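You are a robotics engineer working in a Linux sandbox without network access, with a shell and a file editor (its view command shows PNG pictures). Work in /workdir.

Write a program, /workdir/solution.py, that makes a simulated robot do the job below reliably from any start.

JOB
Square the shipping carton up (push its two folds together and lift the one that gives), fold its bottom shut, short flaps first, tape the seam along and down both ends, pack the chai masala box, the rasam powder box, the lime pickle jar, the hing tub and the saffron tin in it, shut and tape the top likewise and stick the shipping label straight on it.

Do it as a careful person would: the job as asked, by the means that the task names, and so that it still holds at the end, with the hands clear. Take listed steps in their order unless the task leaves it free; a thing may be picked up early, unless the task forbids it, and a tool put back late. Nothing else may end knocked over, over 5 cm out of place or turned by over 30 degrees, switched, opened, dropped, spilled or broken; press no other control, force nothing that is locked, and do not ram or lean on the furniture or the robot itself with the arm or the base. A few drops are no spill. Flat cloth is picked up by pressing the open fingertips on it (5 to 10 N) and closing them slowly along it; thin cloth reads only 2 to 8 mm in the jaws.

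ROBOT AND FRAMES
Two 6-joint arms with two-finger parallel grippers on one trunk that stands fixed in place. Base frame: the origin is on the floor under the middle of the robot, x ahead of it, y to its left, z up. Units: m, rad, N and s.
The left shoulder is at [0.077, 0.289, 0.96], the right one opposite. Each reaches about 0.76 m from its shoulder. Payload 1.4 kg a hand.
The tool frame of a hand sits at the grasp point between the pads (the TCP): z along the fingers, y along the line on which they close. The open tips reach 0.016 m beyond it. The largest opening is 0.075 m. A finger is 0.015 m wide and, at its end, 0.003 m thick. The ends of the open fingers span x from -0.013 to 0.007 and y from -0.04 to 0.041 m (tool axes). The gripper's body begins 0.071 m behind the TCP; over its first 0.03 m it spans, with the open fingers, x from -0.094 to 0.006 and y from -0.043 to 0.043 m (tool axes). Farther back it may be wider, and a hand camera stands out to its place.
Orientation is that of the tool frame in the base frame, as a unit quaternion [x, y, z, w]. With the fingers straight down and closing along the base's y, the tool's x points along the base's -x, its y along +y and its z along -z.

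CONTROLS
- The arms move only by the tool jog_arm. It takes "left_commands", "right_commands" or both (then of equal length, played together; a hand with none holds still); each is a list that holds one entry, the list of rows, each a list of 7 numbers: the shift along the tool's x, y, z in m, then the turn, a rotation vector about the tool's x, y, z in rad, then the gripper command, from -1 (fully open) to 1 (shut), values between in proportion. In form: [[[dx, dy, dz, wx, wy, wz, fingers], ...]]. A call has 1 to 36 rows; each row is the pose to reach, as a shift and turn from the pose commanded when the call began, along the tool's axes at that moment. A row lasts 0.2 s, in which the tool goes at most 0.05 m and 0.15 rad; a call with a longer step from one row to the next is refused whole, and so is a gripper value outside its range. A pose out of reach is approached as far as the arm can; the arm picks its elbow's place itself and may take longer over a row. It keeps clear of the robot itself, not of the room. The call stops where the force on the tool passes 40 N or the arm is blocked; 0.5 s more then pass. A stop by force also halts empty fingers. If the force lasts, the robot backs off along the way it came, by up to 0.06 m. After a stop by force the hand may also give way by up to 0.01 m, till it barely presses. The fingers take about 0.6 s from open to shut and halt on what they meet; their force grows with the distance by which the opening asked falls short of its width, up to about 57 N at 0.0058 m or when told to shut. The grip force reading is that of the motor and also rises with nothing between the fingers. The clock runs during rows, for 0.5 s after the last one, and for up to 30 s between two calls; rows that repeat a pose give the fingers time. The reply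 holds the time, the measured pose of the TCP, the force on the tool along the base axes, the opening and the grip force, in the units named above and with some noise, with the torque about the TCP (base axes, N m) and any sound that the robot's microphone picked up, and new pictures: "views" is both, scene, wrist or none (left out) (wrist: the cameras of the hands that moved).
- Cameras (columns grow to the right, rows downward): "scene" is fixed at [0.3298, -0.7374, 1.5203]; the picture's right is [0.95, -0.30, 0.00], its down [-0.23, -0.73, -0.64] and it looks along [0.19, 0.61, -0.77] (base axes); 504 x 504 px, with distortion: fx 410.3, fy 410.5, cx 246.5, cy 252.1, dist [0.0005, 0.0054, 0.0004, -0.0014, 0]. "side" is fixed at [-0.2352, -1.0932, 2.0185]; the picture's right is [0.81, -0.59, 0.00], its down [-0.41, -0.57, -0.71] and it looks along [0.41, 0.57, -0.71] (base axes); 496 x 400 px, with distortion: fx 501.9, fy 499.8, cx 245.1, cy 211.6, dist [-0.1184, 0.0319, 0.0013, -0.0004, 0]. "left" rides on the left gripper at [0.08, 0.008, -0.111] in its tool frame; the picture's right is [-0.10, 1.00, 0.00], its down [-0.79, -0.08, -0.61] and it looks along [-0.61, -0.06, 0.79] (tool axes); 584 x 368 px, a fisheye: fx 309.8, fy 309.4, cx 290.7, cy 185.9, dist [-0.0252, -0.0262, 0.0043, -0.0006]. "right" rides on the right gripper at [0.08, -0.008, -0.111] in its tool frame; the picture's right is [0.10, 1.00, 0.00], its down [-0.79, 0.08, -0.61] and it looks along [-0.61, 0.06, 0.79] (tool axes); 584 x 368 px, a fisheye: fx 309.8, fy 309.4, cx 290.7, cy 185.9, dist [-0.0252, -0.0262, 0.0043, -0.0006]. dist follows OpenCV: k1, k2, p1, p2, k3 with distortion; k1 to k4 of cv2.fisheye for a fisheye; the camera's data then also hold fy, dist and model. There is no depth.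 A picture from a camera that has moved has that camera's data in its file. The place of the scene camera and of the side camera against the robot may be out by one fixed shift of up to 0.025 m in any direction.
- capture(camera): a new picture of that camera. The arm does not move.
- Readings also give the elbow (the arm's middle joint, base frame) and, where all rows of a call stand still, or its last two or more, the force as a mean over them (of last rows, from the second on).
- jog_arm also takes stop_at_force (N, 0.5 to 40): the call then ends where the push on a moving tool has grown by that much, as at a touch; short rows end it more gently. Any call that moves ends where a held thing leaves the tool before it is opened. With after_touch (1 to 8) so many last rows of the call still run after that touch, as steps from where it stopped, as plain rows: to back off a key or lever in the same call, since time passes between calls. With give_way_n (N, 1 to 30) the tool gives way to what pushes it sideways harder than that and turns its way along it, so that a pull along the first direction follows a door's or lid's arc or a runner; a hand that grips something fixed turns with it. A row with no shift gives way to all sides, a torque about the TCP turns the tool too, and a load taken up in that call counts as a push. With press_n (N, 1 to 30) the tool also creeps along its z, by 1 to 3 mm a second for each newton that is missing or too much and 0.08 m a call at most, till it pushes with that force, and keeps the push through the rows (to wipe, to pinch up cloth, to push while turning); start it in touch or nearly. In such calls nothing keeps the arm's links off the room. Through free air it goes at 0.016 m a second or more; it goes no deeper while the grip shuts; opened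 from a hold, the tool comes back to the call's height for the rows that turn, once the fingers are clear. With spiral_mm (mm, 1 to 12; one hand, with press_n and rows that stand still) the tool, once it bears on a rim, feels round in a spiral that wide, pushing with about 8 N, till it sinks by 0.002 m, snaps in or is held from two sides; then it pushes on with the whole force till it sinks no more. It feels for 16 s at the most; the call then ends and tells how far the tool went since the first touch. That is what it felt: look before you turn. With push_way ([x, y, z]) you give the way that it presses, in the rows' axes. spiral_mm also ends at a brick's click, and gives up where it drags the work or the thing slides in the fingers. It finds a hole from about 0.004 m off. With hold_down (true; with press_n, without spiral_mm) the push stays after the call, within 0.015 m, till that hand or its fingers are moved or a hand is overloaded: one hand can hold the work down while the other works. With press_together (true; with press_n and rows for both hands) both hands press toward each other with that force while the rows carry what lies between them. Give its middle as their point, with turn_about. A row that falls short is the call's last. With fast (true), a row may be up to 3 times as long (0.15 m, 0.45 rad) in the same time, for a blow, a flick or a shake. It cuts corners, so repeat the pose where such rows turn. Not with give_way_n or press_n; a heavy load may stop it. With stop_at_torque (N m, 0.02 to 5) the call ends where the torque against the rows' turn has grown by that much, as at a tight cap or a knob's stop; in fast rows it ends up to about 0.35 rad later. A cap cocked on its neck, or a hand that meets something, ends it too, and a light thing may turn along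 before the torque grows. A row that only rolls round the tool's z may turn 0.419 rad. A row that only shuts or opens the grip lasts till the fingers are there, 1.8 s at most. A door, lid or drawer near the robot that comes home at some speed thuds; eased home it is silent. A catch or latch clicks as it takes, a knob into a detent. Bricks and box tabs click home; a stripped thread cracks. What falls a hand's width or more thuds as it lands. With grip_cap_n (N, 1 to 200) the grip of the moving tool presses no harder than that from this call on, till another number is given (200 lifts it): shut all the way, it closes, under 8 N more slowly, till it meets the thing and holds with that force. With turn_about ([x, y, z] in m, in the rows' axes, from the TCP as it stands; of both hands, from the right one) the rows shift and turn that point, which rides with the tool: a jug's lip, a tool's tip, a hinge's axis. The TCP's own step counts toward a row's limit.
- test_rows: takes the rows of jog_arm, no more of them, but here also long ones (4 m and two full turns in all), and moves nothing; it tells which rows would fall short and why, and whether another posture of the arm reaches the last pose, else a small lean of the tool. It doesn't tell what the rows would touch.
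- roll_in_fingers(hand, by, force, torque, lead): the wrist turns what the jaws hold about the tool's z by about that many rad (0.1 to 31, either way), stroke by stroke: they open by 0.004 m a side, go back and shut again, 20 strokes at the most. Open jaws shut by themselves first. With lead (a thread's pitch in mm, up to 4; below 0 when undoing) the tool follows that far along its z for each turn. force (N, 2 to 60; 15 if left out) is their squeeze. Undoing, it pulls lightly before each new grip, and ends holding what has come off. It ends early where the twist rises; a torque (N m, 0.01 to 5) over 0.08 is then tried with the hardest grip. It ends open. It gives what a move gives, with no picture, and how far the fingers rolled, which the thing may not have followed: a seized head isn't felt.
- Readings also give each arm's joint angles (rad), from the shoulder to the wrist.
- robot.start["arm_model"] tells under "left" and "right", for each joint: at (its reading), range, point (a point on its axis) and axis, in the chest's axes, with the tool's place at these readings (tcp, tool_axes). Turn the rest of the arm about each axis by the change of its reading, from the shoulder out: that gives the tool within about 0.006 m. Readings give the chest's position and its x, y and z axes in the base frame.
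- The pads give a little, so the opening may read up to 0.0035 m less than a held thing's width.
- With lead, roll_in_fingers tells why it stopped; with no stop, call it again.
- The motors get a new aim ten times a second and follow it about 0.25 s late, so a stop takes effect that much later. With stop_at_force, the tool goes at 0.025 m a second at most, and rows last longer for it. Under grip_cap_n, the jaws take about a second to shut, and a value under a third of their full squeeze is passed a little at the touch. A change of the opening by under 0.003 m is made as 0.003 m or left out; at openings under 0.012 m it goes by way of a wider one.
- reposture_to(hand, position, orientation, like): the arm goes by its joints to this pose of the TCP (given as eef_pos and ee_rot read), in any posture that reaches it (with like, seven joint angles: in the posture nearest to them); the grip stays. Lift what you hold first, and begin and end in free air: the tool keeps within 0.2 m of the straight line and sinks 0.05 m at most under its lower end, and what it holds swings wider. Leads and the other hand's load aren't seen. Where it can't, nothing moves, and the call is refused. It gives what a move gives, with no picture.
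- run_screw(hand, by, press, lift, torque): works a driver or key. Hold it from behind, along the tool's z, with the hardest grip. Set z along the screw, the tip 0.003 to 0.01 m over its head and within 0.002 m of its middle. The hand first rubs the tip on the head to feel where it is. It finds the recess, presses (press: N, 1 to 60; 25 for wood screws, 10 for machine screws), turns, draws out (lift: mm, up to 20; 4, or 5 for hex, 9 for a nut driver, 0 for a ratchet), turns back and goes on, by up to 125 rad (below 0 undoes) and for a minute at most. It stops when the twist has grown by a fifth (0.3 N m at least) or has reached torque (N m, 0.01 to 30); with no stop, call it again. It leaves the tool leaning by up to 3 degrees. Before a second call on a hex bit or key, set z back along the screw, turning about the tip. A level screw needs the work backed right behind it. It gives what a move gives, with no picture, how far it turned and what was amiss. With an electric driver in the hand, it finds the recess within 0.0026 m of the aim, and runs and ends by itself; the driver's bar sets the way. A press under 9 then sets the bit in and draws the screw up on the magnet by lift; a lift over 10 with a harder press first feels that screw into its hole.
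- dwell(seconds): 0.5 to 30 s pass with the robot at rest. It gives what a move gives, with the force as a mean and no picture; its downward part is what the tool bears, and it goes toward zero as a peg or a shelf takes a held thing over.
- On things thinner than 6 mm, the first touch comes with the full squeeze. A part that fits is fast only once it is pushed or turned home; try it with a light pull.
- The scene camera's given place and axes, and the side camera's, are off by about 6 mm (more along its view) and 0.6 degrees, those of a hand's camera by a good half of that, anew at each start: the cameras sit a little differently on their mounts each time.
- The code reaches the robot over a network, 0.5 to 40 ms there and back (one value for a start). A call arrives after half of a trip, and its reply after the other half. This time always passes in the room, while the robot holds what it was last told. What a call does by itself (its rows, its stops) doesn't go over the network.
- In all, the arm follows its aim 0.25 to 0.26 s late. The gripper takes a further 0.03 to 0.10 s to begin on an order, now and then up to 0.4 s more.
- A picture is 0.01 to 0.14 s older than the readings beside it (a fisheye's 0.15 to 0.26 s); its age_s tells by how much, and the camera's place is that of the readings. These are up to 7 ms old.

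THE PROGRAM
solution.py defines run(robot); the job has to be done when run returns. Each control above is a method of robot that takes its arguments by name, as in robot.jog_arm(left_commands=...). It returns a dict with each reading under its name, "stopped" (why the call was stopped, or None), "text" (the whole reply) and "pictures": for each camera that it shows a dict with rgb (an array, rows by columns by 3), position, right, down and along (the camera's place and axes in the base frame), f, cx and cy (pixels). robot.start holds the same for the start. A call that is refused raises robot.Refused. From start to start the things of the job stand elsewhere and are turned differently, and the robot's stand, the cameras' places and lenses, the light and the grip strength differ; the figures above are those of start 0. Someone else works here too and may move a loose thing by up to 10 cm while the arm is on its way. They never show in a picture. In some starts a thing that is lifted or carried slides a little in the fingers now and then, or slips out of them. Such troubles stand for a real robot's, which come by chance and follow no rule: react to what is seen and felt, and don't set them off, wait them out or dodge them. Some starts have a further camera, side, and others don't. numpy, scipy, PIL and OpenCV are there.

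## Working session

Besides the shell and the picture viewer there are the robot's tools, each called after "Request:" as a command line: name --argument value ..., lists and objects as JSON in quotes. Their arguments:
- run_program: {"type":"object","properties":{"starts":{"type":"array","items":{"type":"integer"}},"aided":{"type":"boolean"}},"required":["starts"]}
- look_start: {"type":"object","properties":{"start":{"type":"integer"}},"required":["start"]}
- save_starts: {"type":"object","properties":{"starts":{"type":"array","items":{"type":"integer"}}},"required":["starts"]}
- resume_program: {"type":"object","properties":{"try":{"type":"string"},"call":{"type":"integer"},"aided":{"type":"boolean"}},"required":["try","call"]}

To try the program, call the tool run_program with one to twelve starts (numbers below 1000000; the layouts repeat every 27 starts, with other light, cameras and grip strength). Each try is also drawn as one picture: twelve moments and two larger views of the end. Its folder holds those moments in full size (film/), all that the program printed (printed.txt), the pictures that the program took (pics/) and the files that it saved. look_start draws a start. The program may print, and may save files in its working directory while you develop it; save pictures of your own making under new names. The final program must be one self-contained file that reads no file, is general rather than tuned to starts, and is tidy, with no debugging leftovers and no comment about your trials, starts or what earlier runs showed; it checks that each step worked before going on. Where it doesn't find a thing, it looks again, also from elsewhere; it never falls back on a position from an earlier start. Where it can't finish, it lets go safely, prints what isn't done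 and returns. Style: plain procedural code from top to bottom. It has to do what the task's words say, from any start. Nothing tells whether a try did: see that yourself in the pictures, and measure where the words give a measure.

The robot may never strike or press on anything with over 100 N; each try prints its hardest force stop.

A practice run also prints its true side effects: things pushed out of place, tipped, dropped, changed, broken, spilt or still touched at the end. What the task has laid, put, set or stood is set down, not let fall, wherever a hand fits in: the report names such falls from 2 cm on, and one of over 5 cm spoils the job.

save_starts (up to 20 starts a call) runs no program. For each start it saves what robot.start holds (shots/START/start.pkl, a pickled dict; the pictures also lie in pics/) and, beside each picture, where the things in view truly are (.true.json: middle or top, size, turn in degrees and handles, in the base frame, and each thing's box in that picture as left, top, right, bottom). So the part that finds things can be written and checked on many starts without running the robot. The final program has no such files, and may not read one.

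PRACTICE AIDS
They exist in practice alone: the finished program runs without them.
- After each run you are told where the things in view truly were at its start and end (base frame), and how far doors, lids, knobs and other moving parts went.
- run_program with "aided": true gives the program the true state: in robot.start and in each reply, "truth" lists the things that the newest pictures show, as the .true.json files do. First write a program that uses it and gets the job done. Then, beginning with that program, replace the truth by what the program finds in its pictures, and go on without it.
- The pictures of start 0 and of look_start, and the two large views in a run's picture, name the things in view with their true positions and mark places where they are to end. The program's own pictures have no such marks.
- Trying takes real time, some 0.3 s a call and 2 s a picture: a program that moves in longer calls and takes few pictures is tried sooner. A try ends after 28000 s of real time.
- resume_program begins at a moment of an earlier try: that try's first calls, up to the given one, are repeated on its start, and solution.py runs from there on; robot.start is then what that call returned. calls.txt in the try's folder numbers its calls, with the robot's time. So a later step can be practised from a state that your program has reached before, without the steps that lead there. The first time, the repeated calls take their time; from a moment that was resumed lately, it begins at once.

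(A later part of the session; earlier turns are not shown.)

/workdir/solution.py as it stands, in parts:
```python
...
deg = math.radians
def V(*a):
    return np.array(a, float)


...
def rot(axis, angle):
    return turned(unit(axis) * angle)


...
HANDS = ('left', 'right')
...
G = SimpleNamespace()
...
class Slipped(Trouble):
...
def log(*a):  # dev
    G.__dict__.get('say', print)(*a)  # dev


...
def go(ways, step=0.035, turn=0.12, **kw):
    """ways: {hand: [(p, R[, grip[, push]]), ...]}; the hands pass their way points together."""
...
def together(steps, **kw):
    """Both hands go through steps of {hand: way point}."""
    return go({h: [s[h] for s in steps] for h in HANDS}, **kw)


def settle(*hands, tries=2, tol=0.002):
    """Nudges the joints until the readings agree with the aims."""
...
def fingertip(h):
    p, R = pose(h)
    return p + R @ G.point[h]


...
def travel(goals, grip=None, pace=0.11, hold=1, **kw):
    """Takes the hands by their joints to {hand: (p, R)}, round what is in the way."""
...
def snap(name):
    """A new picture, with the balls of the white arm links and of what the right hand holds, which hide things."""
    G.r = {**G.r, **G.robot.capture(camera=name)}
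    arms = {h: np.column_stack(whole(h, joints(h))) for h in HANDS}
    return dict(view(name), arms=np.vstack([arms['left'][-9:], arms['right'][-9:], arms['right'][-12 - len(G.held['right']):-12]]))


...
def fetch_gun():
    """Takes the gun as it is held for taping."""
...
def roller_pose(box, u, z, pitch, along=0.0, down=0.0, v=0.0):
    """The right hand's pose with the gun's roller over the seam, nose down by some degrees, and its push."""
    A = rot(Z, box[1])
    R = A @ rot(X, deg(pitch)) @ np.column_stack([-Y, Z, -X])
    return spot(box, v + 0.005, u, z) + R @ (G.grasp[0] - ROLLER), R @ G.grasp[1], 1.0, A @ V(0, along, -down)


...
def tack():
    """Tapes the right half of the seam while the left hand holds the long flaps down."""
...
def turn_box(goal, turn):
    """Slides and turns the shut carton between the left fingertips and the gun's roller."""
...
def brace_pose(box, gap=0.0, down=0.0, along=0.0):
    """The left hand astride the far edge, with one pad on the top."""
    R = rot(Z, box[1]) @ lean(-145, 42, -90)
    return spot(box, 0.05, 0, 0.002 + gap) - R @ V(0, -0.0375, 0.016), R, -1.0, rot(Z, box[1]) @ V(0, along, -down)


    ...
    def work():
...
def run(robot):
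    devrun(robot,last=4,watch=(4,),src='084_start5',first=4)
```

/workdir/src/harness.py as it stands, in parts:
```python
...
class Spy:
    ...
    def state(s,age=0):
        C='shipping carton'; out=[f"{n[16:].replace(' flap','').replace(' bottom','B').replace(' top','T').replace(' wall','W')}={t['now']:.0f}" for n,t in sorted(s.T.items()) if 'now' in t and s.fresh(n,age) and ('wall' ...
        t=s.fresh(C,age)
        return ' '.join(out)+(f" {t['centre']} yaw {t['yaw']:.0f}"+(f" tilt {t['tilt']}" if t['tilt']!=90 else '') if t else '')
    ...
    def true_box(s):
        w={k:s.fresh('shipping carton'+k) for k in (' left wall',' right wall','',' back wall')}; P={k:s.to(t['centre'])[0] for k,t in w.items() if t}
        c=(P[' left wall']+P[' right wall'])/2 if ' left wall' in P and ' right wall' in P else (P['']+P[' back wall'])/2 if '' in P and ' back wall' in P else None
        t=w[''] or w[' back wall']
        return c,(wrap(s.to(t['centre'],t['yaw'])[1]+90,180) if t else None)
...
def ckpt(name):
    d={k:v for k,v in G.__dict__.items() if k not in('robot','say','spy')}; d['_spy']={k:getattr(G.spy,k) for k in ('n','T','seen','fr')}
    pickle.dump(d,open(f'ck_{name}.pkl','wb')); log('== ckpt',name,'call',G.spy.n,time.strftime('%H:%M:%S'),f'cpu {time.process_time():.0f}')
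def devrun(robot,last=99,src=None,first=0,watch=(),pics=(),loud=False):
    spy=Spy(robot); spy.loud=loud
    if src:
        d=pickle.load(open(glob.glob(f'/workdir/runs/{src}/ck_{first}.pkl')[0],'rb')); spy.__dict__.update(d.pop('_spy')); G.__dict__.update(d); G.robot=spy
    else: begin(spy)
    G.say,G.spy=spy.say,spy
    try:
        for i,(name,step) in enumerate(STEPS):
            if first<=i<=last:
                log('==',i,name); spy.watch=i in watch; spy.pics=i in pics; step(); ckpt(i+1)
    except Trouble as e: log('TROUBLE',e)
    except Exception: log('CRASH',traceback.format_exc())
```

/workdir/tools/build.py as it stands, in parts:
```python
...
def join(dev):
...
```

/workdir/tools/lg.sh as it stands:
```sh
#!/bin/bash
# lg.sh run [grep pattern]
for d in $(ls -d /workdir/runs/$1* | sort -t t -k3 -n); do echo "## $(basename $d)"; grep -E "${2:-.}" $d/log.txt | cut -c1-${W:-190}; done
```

```bash
cd /workdir; ls dev; tools/lg.sh 090 | grep -v eased | tail -80
```

```text
__pycache__
calib.py
dbg.py
folding.py
geo.py
gunlib.py
motion.py
packing.py
space.py
taping.py
tipping.py
vision.py
## 090_start5
[169 310s] == 4 taping the bottom
[170 317s]      ~  [0.358, -0.14, 0.876] yaw -89
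[176 321s]    gun at hover [-0.002 -0.001  0.018] 0.9925 0.8554
[176 321s]      err gun [-3. -0.] 0 tilt 0
[180 326s]    gripped gun 0.0219 59.3
[184 338s]      gun tack true-model vuz [-4.  2. -5.] tilt 87 89 roller [  -5. -101.   45.]
[185 340s]    >> heard: rip, rip
[185 340s]      gun tack pressed true-model vuz [-3.  1. -2.] tilt 89 90 roller [  7. -77.  16.]
[186 343s]    >> heard: rip, rip
[187 346s]    >> heard: snap
[192 352s]    box [ 0.444 -0.133] 1 far=97 near=88 1.00/0.98 err [-2.  2.] 0 | 
[194 357s]      ~  [0.358, -0.135, 0.876] yaw -89
[195 362s]      ~  [0.391, -0.213, 0.876] yaw -35
[195 362s]    short of [ 2. -1.  1.] [ 4.  1. -1.]
[200 367s]    box [ 0.443 -0.14 ] 54 0.99/0.98 err [ 1. -1.] -1 | 
[207 379s]      gun strip true-model vuz [-3.  3. -5.] tilt 88 90 roller [   5. -155.  -40.]
[209 383s]    >> heard: rip
[209 383s]      ~  [0.366, -0.192, 0.876] yaw -44
[209 383s]      gun leg true-model vuz [-4. -4. -3.] tilt 85 87 roller [ -10. -104.  -22.]
[210 385s]      ~  [0.365, -0.192, 0.876] yaw -44
[211 388s]    >> heard: snap
[214 394s]    laid False
[217 394s]    box [ 0.426 -0.125] 47 1.00/0.98 err [-0.  1.] 1 | 
[224 408s]      err gun [-3. -1.] -6 tilt 0
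[230 411s]    gun at hover [0.002 0.001 0.113] 0.9946 0.8384
[230 411s]      err gun [-1.  0.] 0 tilt 0
[234 416s]    gripped gun 0.0219 59.1
[237 426s]      ~  [0.364, -0.19, 0.876] yaw -44
[238 428s]      ~  [0.393, -0.214, 0.876] yaw -35
[238 428s]    short of [ 2. -1.  2.] [ 3. -3. -2.]
[243 434s]    box [ 0.444 -0.142] 55 0.99/0.98 err [ 2. -1.] 0 | 
[247 441s]      ~  [0.392, -0.215, 0.876] yaw -35
[250 445s]      gun strip true-model vuz [-2.  3. -8.] tilt 89 90 roller [   2. -150.  -43.]
[252 450s]    >> heard: rip
[252 450s]      ~  [0.362, -0.194, 0.876] yaw -43
[252 450s]      gun leg true-model vuz [-3. -4. -6.] tilt 86 87 roller [  -8. -100.  -19.]
[253 452s]      ~  [0.361, -0.193, 0.876] yaw -44
[254 454s]    >> heard: snap
[257 460s]    laid False
[260 460s]    box [ 0.422 -0.127] 47 1.00/0.98 err [0. 1.] 1 | 
[261 466s]    >> heard: thud | stopped in row 25 (right hand): the held thing left the tool; the commanded pose is now the measured one [0.2, 0.4, 0.6] [-0.5, 0.5, 0.5]
[270 481s]    found gun [ 0.634  -0.7768 -1.6271] 0.31 0.69
[278 495s]    found gun [ 0.6262 -0.7812 -1.6713] 0.31 0.69
[286 508s]    found gun [ 0.623  -0.7624 -1.7262] 0.42 0.69
[286 508s] TROUBLE the gun is not to be seen
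```

```bash
cd /workdir; cat tools/build.py; cat dev/taping.py; cat runs/074_start5/solution.py | tail -60; cat runs/074_start5/printed.txt | cut -c1-220 | tail -50
```

```text
#!/usr/bin/env python
"""build.py final | build.py 'devrun args'  -> solution.py ; always writes tools/built.py (dev, importable)"""
import sys,re
ORDER='geo motion space vision calib things carton scene handling erect fold seal pack job'.split()
def join(dev):
    imports,body=[],[]
    for m in ORDER+['harness']*dev:
        out=[]
        for l in open(f'/workdir/src/{m}.py').read().split('\n'):
            if re.match(r'from (%s) import \*'%'|'.join(ORDER),l): continue
            if re.match(r'(import|from) \S+',l): imports.append(l); continue
            if l.rstrip().endswith('# dev') and not dev: continue
            out.append(l)
        body.append('\n'.join(out).strip('\n'))
    std=sorted({l for l in imports if re.match(r'(import|from) (math|re|types|itertools|pickle)',l)},key=lambda l:(l[0]=='f',l)); rest=sorted(set(imports)-set(std),key=lambda l:(l[0]=='f',l))
    head=open('/workdir/src/head.txt').read()
    return re.sub(r'\n{4,}','\n\n\n',head+'\n'.join(std)+'\n\n'+'\n'.join(rest)+'\n\n'+'\n\n\n'.join(body)+'\n')
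open('/workdir/tools/built.py','w').write(join(True))
if len(sys.argv)>1:
    open('/workdir/solution.py','w').write(join(False) if sys.argv[1]=='final' else join(True)+f'def run(robot):\n    devrun(robot,{sys.argv[1]})\n')
from folding import *
class Seam:
    def __init__(s,c,psi): s.c,s.psi,s.A=c,psi,rot(Z,psi)
    def roller(s,u,z,pitch,along=0.0,down=0.0,v=0.0):
        return (*on(gun(s.c+s.A@V(v,u,z),s.A@Y,pitch),G.g),1.0,s.A@V(0,along,-down))
    def stop(s,gap=0.0,F=0.0,up=0.0):
        return (*tip(s.c+s.A@V(0,.124+gap,-.04+up),s.A@lean(-90,62)),-1.0,-s.A@Y*F)
    def vee(s,gap=0.0,k=0.0):
        R=s.A@lean(-90,45,-90); return s.c+s.A@V(0,.122,0)+R[:,2]*(.004-gap),R,-.07,s.A@V(0,-8,-6)*k
    def hook(s,gap=0.0,k=0.0):
        R=s.A@lean(-108,46,-90); return s.c+s.A@V(.045,-.122,gap)+R@V(.003,-.008,.01),R,1.0,s.A@V(0,5,-7.5)*k
    def pad(s,gap=0.0,N=0.0,H=0.0):
        R=s.A@lean(-145,42,-90); return s.c+s.A@V(.05,.0,.002+gap)-R@V(0,-.0375,.016),R,-1.0,s.A@V(0,H,-N)
    def where(s):
        p,R=pose('right'); return s.A.T@(p+R@G.point['right']-s.c)
def roll(S,L,tag,step=.008,**kw):
    go({'right':L},step=step,turn=.08,**kw); print(f'[{G.n}]',tag,(S.where()*1000).round(0),G.r['right_force']); return 'rip' in G.r['text']
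def tack(S):
    at=S.roller
    go({'right':[at(-.16,.05,85),at(-.10,.04,85)]},step=.02); settle('right')
    roll(S,[at(-.10,.014,85),at(-.10,.014,85,0,5),at(-.10,.014,85,0,10),at(-.10,.014,85,0,10),at(-.01,.014,100,2,10)],'tack',views='scene')
    roll(S,[at(-.01,.014,135,0,7),at(-.01,.018,150,0,7),at(-.01,.018,150,0,7)],'cut')
    roll(S,[at(-.01,.02,150),at(-.02,.05,140),at(-.1,.06,100),at(-.17,.04,85)],'off',.02,views='scene')
def turn_box(S,goal,gpsi):
    set_tube(S.c,S.psi,0,left=90,right=90,far=90,near=90)
    travel({'left':S.stop(.03),'right':S.roller(-.165,-.055,85)},pace=.08); fingers('left',-1)
    go({'left':[S.stop(),S.stop(0,2)],'right':[S.roller(-.134,-.055,85),S.roller(-.134,-.055,85,2)]},step=.008)
    L=[Seam(S.c+(V(*goal,S.c[2])-S.c)*k,S.psi+(gpsi-S.psi)*k) for k in np.linspace(.2,1,5)]
    do({'left':[s.stop(0,2) for s in L],'right':[s.roller(-.134,-.055,85,2) for s in L]},'turned',.012,turn=.07)
    c,psi,_=tube(); print(c,math.degrees(psi)); return Seam(c,psi)
def strip(S,W=9,N=12):
    at=S.roller; set_tube(S.c,S.psi,0,left=90,right=90,far=90,near=90)
    go({'left':[S.stop(.03),S.stop(.04,0,.05)],'right':[at(-.155,-.06,85)]*2},step=.015); 
    travel({'left':S.pad(.03)},grip=-1.0); settle('left','right'); G.point['left']=V(0,-.0375,.016)
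    go({'left':[S.pad(.002),S.pad(0,N/2),S.pad(0,N),S.pad(0,N)]},step=.01); report('left'); pad=S.pad
    c,psi,_=tube(); S=Seam(c,psi); at=S.roller; S.pad=pad; print(c,psi)
    def both(R,L,tag,**kw):
        go({'right':R,'left':L},step=.008,turn=.08,**kw); print(f'[{G.n}]',tag,(S.where()*1000).round(0),G.r['right_force']); report('left')
    both([at(-.138,-.06,85),at(-.134,-.06,85,1)]+[at(-.134,-.06,85,W*k) for k in (.4,.7,1,1)],[S.pad(0,N)]*2+[S.pad(0,N,-W*k*.35) for k in (.4,.7,1,1)],'on wall',views='scene'); angles()
    roll(S,[at(-.134,-.018,82,W,-1)],'wall',views='scene'); angles()
    both([at(-.134,-.016,82,W/2),at(-.136,-.012,80),at(-.14,-.008,80)],[S.pad(0,N,-W*.17),S.pad(0,N)],'ease')
    roll(S,[at(-.138,.024,74),at(-.095,.024,74),at(-.095,.014,74,0,5),at(-.095,.014,74,0,10),at(-.07,.014,72,1,10),at(0,.014,65,1,10)],'corner',views='scene'); angles()
    roll(S,[at(.05,.014,55,1,10),at(.10,.014,44,1,10)],'top',views='scene')
    roll(S,[at(.10,.014,42,0,4),at(.105,.024,42),at(.148,.02,40,v=-.008),at(.148,-.03,40,v=-.008)],'over',views='scene'); angles()
    both([at(.134,-.03,40,-W*k,v=-.008) for k in (.1,.4,.7,1,1)],[S.pad(0,N,W*k*.35) for k in (.1,.4,.7,1,1)],'on wall 2',views='scene'); angles()
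    roll(S,[at(.134,-.065,40,-W,1,v=-.008)],'down',views='scene'); angles()
    both([at(.134,-.062,40,-W/2),at(.136,-.062,40),at(.145,-.062,40)],[S.pad(0,N,W*.17),S.pad(0,N)],'ease')
    roll(S,[at(.17,-.05,50),at(.17,.09,70)],'off',.015,views='scene')
    go({'left':[S.pad(0,N/2),S.pad(),S.pad(.04)]},step=.02); G.point['left']=Z*.016; travel({'left':(V(.42,.2,1.0),lean(-30,45))},grip=-1.0)
    roll(S,[at(0,.06,70),at(-.15,.03,70)],'back',.02,views='scene')
    return S
def gun_down(o):
    h='right'; g=G.g
    travel({h:on(o,g,Z*.05)},pace=.08); settle(h)
    go({h:[on(o,g,Z*.004)]},step=.01); unload(h); go({h:[on(o,g)]*2}); fingers(h,-.3)
    go({h:[on(o,g,Z*.06)]},views='scene'); gunrep('put'); G.blocks['gun']=block(o[0],math.atan2(o[1][1,0],o[1][0,0]),(.307,.125,.058))
import sys; sys.path.insert(0, '/workdir/dev')
from packing import *
def run(robot):
    restore(robot,'073_start5','tturned'); snap('right'); c,psi,_=tube(); print(c,psi); S=Seam(c,psi); gunfix(); carry_gun('right',G.g,.36); W=9;N=12
    at=S.roller; set_tube(S.c,S.psi,0,left=90,right=90,far=90,near=90)
    go({'left':[S.stop(.03),S.stop(.04,0,.05)],'right':[at(-.155,-.06,85)]*2},step=.015); 
    travel({'left':S.pad(.03)},grip=-1.0); settle('left','right'); G.point['left']=V(0,-.0375,.016)
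    go({'left':[S.pad(.002),S.pad(0,N/2),S.pad(0,N),S.pad(0,N)]},step=.01); report('left'); pad=S.pad
    c,psi,_=tube(); S=Seam(c,psi); at=S.roller; S.pad=pad; print(c,psi)
    def both(R,L,tag,**kw):
        go({'right':R,'left':L},step=.008,turn=.08,**kw); print(f'[{G.n}]',tag,(S.where()*1000).round(0),G.r['right_force'])
    both([at(-.138,-.06,85),at(-.134,-.06,85,1)]+[at(-.134,-.06,85,W*k) for k in (.4,.7,1,1)],[S.pad(0,N)]*2+[S.pad(0,N,-W*k*.35) for k in (.4,.7,1,1)],'on wall')
    roll(S,[at(-.134,-.018,82,W,-1)],'wall')
    both([at(-.134,-.016,82,W/2),at(-.136,-.012,80),at(-.14,-.008,80)],[S.pad(0,N,-W*.17),S.pad(0,N)],'ease')
    roll(S,[at(-.138,.024,74),at(-.095,.024,74),at(-.095,.014,74,0,5),at(-.095,.014,74,0,10),at(-.07,.014,72,1,10),at(0,.014,65,1,10)],'corner')
    roll(S,[at(.05,.014,55,1,10),at(.114,.014,42,1,10)],'top',views='scene'); gunerr()
    roll(S,[at(.114,.014,42,0,4),at(.116,.02,40),at(.145,.018,40,v=-.004),at(.145,-.02,40,v=-.008)],'over',views='both'); gunerr()
    both([at(.134,-.02,40,-W*k,v=-.008) for k in (.1,.4,.7,1,1)],[S.pad(0,N,W*k*.35) for k in (.1,.4,.7,1,1)],'on wall 2')
    roll(S,[at(.134,-.065,40,-W,1,v=-.008)],'down',views='scene'); angles()
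    both([at(.134,-.062,40,-W/2),at(.136,-.062,40),at(.145,-.062,40)],[S.pad(0,N,W*.17),S.pad(0,N)],'ease')
    roll(S,[at(.16,-.05,50),at(.16,.09,70)],'off',.015)
    go({'left':[S.pad(0,N/2),S.pad(),S.pad(.04)]},step=.02); G.point['left']=Z*.016; travel({'left':(V(.42,.2,1.0),lean(-30,45))},grip=-1.0)
    roll(S,[at(0,.06,70),at(-.15,.05,70)],'back',.02,views='scene')
    gun_down(G.o); travel({'right':(V(.33,-.55,.95),lean(-40,25))})
    L=V(.603,.14,.815)
    for cp in (V(.45,.14,.88),V(.52,.14,.95),V(.54,.28,.84)):
        e=peek('left',L,cp)
        if e: travel({'left':e}); snap('left')
    travel({'left':(V(.42,.2,1.0),lean(-30,45))}); G.box=tube()[:2]; print(things().get('shipping label')); ckpt('ttaped')
[ 0.427 -0.13   0.843] 0.8086497862079113
[340 719s]  l p [ 0.466 -0.054  0.83 ] err [-1.  2. -2.] rot [1.4 0.6 0.6] F [-5.3, 3.3, 13.5] w 0.0751 3.2
[ 0.4265 -0.13    0.843 ] 0.8114792046882006
   note 343 ['heard: rip']
[343] on wall [  -5. -124.  -65.] [11.5, -6.5, -2.7]
   note 344 ['heard: rip, snap, rip']
[344] wall [  -5. -122.  -23.] [6.6, -7.2, -8.1]
[345] ease [  -5. -134.  -15.] [-5.2, 1.0, -6.9]
   note 346 ['heard: rip, rip, rip']
[346] corner [-2.  1. 11.] [4.1, 0.1, 7.4]
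   note 347 ['heard: rip, rip, rip']
[347] top [ -0. 114.  13.] [2.3, -4.2, 6.0]
   gun  true-model (gun axes) mm [ 2. -2. -2.] tilt 91 90.8 yaw -45.0 -43.6 pitch 43 handle [93. 21.  2.]
[348] over [-10. 146. -25.] [0.8, 0.3, -1.6]
   gun  true-model (gun axes) mm [ 2. -6. -4.] tilt 90 89.6 yaw -44.0 -44.0 pitch 41 handle [94. 20.  1.]
   note 349 ['heard: rip']
[349] on wall 2 [-14. 129. -23.] [-8.2, 9.9, -5.9]
   note 350 ['heard: rip, snap, rip']
[350] down [-14. 128. -67.] [-7.6, 4.6, -1.6]
[350 744s]  back T=90 back wall=91 front T=90 left B=90 left T=90 left wall=89 right T=90 right wall=89 carton:[0.486, -0.067, 0.792] yaw -43.0 tilt 90
[351] ease [ -3. 144. -66.] [3.3, -5.3, -3.3]
   note 352 ['heard: snap']
[352] off [ -1. 161.  88.] [-0.7, 0.6, -8.0]
[355] back [ -10. -145.   40.] [-4.8, 0.3, -8.5]
   gun put {'centre': [0.528, -0.562, 0.769], 'size': [0.307, 0.125, 0.058], 'yaw': 44.0, 'tilt': 0, 'foot_top_z': [0.74, 0.798], 'handles': [[0.472, -0.639, 0.769]]}
{'name': 'shipping label', 'centre': [0.603, 0.14, 0.815], 'size': [0.076, 0.114, 0.0], 'yaw': -90.0, 'tilt': 0, 'foot_top_z': [0.814, 0.816]}
== ckpt ttaped call 372
```

```bash
cd /workdir; python3 - <<'E'
import re
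s=open('tools/build.py').read()
s=s.replace("join(True)+f'def run(robot):","join(True)+(open(sys.argv[2]).read() if len(sys.argv)>2 else '')+f'\\ndef run(robot):")
open('tools/build.py','w').write(s)
h=open('src/harness.py').read()
h=h.replace("def devrun(robot,last=99,src=None,first=0,watch=(),pics=(),loud=False):","def devrun(robot,last=99,src=None,first=0,watch=(),pics=(),loud=False,ck=None,exp=None):")
h=h.replace("ck_{first}.pkl","ck_{ck or first}.pkl")
h=h.replace("    try:\n        for i,(name,step)","    try:\n        if exp: spy.watch=bool(watch); exp()\n        for i,(name,step)")
h+='''def state(tag,box=None):
    box=box or (G.box.c,G.box.psi); A=rot(Z,box[1]); c,psi=G.spy.true_box()
    log('  ',tag,*(f"{h[0]} at {((fingertip(h)-box[0])@A*1e3).round()} F {(V(*G.r[h+'_force'])@A).round()}" for h in HANDS),'box',c is not None and ((c-box[0])@A*1e3)[:2].round(),psi is not None and round(psi-math.degrees(box[1]),1),G.spy.T['shipping carton']['tilt'])
'''
open('src/harness.py','w').write(h)
E
mkdir -p exp; cat > exp/a.py <<'E'
def exp():
    fetch_gun(); v=tack(); turn_box(V(max(0.447, G.work[0]), G.work[1]), deg(56)); ckpt('turned')
    box=(G.box.c,G.box.psi)
    travel({'left': brace_pose(box, 0.03)}, grip=-1.0); settle('left')
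    G.point['left'] = V(0, -0.0375, 0.016); state('hover')
    go({'left': [brace_pose(box, 0.002)] + [brace_pose(box, 0, down) for down in (6, 12, 12)]}, step=0.01); state('braced')
    travel({'right': roller_pose(box,-0.155, -0.04, 84)}, pace=0.08); settle('right'); state('start'); snap('left'); snap('scene'); snap('side')
    def wall(u,z,push,c=0): return {'right': roller_pose(box,-u,z,84,push,v=0.003),'left':brace_pose(box,0,12,-c)}
    together([wall(.143,-.04,0)],step=.012); state('near')
    for push in (1,3.5,6.5,9):
        together([wall(.134,-.04,push)]*2,step=.006); state(f'push {push}')
    for z in (-.03,-.02,-.01):
        together([wall(.134,z,9)]*2,step=.006); state(f'z {z}')
    snap('left'); snap('scene'); snap('side')
E
python3 tools/build.py "last=-1,src='084_start5',first=4,exp=exp" exp/a.py; tail -3 solution.py
```

```text
def run(robot):
    devrun(robot,last=-1,src='084_start5',first=4,exp=exp)
```

Request:
resume_program --try "084_start5" --call 169 --aided true

```text
start 5: the program ran to its end; ended at 387 s after 51 calls; force stops 0; side effects: order carton back bottom is still touched; order gun is still touched; picture: runs/091_start5/film.png
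truly, at the start (base frame, m): shipping carton middle [0.478, -0.105, 0.742], turned -90.0 degrees; chai masala box middle [0.479, 0.19, 0.777], turned -68.0 degrees; shipping carton inside top [0.433, -0.105, 0.828], turned -90.0 degrees; rasam powder box middle [0.333, 0.112, 0.777], turned 81.0 degrees; lime pickle jar middle [0.588, 0.282, 0.775], turned -138.0 degrees; hing tub middle [0.658, 0.027, 0.771], turned -71.0 degrees; saffron tin middle [0.469, 0.352, 0.758], turned 96.0 degrees; shipping label middle [0.603, 0.14, 0.815], turned -90.0 degrees; shipping carton left bottom flap middle [0.388, -0.07, 0.749], turned to 0.0 degrees (shut 90.0, open 0.0); shipping carton front bottom flap middle [0.384, -0.105, 0.742], turned to 0.0 degrees (shut 90.0, open 0.0); shipping carton left wall middle [0.478, -0.07, 0.749], turned to 2.0 degrees (shut 90.0, open 0.0); shipping carton back bottom flap middle [0.384, -0.275, 0.752], turned to 0.0 degrees (shut 90.0, open 0.0); shipping carton right bottom flap middle [0.388, -0.31, 0.745], turned to -0.0 degrees (shut 90.0, open 0.0); shipping carton back wall middle [0.478, -0.275, 0.752], turned to 178.0 degrees (shut 90.0, open 0.0); label feeder middle [0.629, 0.14, 0.777], turned -90.0 degrees; shipping carton left top flap middle [0.568, -0.07, 0.749], turned to 0.0 degrees (shut 90.0, open 0.0)
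truly, at the end (base frame, m): shipping carton middle [0.372, -0.204, 0.876], turned -40.0 degrees; chai masala box middle [0.479, 0.19, 0.777], turned -68.0 degrees; shipping carton inside top [0.428, -0.138, 0.921], turned -40.0 degrees; rasam powder box middle [0.332, 0.16, 0.777], turned 63.0 degrees; lime pickle jar middle [0.588, 0.282, 0.775], turned -138.0 degrees; hing tub middle [0.376, 0.251, 0.771], turned -122.0 degrees; saffron tin middle [0.469, 0.352, 0.758], turned 96.0 degrees; shipping label middle [0.603, 0.14, 0.815], turned -90.0 degrees; shipping carton back wall middle [0.482, -0.07, 0.876], turned to 89.8 degrees (shut 90.0, open 0.0); shipping carton back bottom flap middle [0.455, -0.103, 0.927], turned to 90.2 degrees (shut 90.0, open 0.0); red tape gun middle [0.573, -0.239, 1.042], turned -90.0 degrees; shipping carton left bottom flap middle [0.367, -0.087, 0.923], turned to 89.9 degrees (shut 90.0, open 0.0); shipping carton front bottom flap middle [0.4, -0.171, 0.927], turned to 90.1 degrees (shut 90.0, open 0.0); shipping carton right bottom flap middle [0.488, -0.188, 0.923], turned to 89.9 degrees (shut 90.0, open 0.0); shipping carton left wall middle [0.333, -0.059, 0.876], turned to 90.2 degrees (shut 90.0, open 0.0); shipping carton back top flap middle [0.482, -0.07, 0.783], turned to -0.3 degrees (shut 90.0, open 0.0)
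truly, parts that move: shipping carton left bottom flap turns from 90 (shut) to 0 (open) degrees: 0 at the start, 0 to 90 on the way, 89.9 at the end; shipping carton front bottom flap turns from 90 (shut) to 0 (open) degrees: 0 at the start, 0 to 90.3 on the way, 90.1 at the end; shipping carton left wall turns from 90 (shut) to 0 (open) degrees: 2 at the start, 2 to 90.3 on the way, 90.2 at the end; shipping carton back bottom flap turns from 90 (shut) to 0 (open) degrees: 0 at the start, 0 to 90.3 on the way, 90.2 at the end; shipping carton right bottom flap turns from 90 (shut) to 0 (open) degrees: -0 at the start, -0 to 90 on the way, 89.9 at the end; shipping carton back wall turns from 90 (shut) to 0 (open) degrees: 178 at the start, 89.7 to 178 on the way, 89.8 at the end; shipping carton left top flap turns from 90 (shut) to 0 (open) degrees: 0 at the start, 0 to 0 on the way, -0 at the end; shipping carton front top flap turns from 90 (shut) to 0 (open) degrees: -0.2 at the start, -0.2 to -0.1 on the way, -0.1 at the end
```

```bash
cd /workdir; tools/lg.sh 091 | grep -v eased | tail -32
```

```text
## 091_start5
[176 321s]    gun at hover [-0.002 -0.     0.016] 0.9925 0.8582
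[176 321s]      err gun [-3.  0.] 0 tilt 0
[180 326s]    gripped gun 0.0219 58.4
[184 337s]      gun tack true-model vuz [-4.  2. -5.] tilt 88 90 roller [   0. -100.   46.]
[185 340s]    >> heard: rip, rip
[185 340s]      gun tack pressed true-model vuz [-3.  1. -3.] tilt 89 90 roller [  6. -76.  16.]
[186 343s]    >> heard: rip, rip
[187 346s]    >> heard: snap
[192 352s]    box [ 0.444 -0.132] 1 far=94 near=87 1.00/0.98 err [-1.  3.] 0 | 
[195 361s]    short of [ 1. -1.  1.] [ 4.  1. -1.]
[200 367s]    box [ 0.444 -0.14 ] 54 0.99/0.98 err [ 1. -1.] -1 | 
[200 367s] == ckpt turned call 200 14:17:09 cpu 2
[202 372s]    hover l at [50.  0. 31.] F [ 1. -3. -1.] r at [  19. -168.    2.] F [ 3. -6. -2.] box [0. 2.] 0.9 90
[203 373s]    braced l at [55.  1. -5.] F [ 1. -5. 13.] r at [  20. -168.    2.] F [ 3. -4. -2.] box [-1.  2.] 0.9 90
[206 378s]    start l at [55.  1. -5.] F [-0. -0. 10.] r at [   5. -157.  -41.] F [-1.  1. -1.] box [-1.  2.] 0.9 90
[210 379s]    near l at [54.  1. -5.] F [ 1. -0. 10.] r at [   6. -145.  -47.] F [ 3. -6. -1.] box [-2.  1.] 0.9 90
[211 380s]    push 1 l at [55.  1. -5.] F [ 0. -0. 12.] r at [   6. -135.  -46.] F [ 4. -9. -0.] box [-2.  1.] 0.9 90
[212 381s]    push 3.5 l at [55.  1. -5.] F [ 0.  1. 11.] r at [   5. -133.  -47.] F [  3. -12.   0.] box [-2.  1.] 0.9 90
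[213 382s]    push 6.5 l at [54.  1. -5.] F [-0.  0. 12.] r at [   5. -128.  -47.] F [  2. -14.  -1.] box [-2.  2.] -0.1 90
[214 383s]    push 9 l at [53.  6. -5.] F [ 1.  1. 11.] r at [   2. -116.  -49.] F [  2. -15.  -1.] box [-4.  9.] -2.1 90
[215 384s]    >> heard: rip
[215 384s]    z -0.03 l at [51. 10. -4.] F [ 1.  1. 12.] r at [  -3. -110.  -42.] F [-6. -1. -8.] box [-5. 16.] -4.1 90
[216 386s]    z -0.02 l at [51. 10. -4.] F [ 2.  3. 12.] r at [  -4. -109.  -34.] F [ -6.  -1. -10.] box [-5. 16.] -4.1 90
[217 387s]    >> heard: rip
[217 387s]    z -0.01 l at [51. 10. -4.] F [ 1.  1. 12.] r at [  -4. -110.  -24.] F [-5. -2. -9.] box [-5. 16.] -4.1 90
```

```bash
cd /workdir; ls runs/091_start5/pics | tail -8; RUN=091 python3 tools/m.py 2 '*_scene.png:130,130,400,400:2' '*_side.png:150,100,400,350:2' 2>&1 | tail -2; cat tools/m.py
```

```text
246_side.json
246_side.png
255_left.json
255_left.png
256_scene.json
256_scene.png
257_side.json
257_side.png
    W=max(r.shape[1] for r in rows); a=np.vstack([np.pad(r,((0,0),(0,W-r.shape[1]),(0,0))) for r in rows])
ValueError: max() iterable argument is empty
#!/usr/bin/env python
# m.py cols spec... ; spec = glob[:x0,y0,x1,y1][:scale]  (last run, or RUN)
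import sys,glob,os,cv2,numpy as np
d=sorted(glob.glob('/workdir/runs/'+os.environ.get('RUN','')+'*'))[-1]
if os.path.exists('/workdir/v/a.png'): os.remove('/workdir/v/a.png')
ims=[]
for s in sys.argv[2:]:
    g,*o=s.split(':'); sc=1; box=None
    for e in o:
        if ',' in e: box=list(map(int,e.split(',')))
        else: sc=float(e)
    for f in sorted(glob.glob(g if g[0]=='/' else f'{d}/pics/{g}.png')):
        im=cv2.imread(f)
        if box: im=im[box[1]:box[3],box[0]:box[2]]
        im=cv2.resize(im,None,fx=sc,fy=sc,interpolation=cv2.INTER_CUBIC if sc>1 else cv2.INTER_AREA)
        cv2.putText(im,os.path.basename(f)[:-4],(2,12),0,.4,(0,255,255),1); ims.append(im)
n=int(sys.argv[1]); rows=[]
for i in range(0,len(ims),n):
    H=max(m.shape[0] for m in ims[i:i+n]); rows.append(np.hstack([np.pad(m,((0,H-m.shape[0]),(0,0),(0,0))) for m in ims[i:i+n]]))
W=max(r.shape[1] for r in rows); a=np.vstack([np.pad(r,((0,0),(0,W-r.shape[1]),(0,0))) for r in rows])
cv2.imwrite('/workdir/v/a.png',a); print(len(ims),a.shape)
```

```bash
cd /workdir; RUN=091 python3 tools/m.py 2 '256_scene:130,130,400,400:2' '257_side:150,100,420,370:2' '255_left'
```

```text
3 (908, 1080, 3)
```

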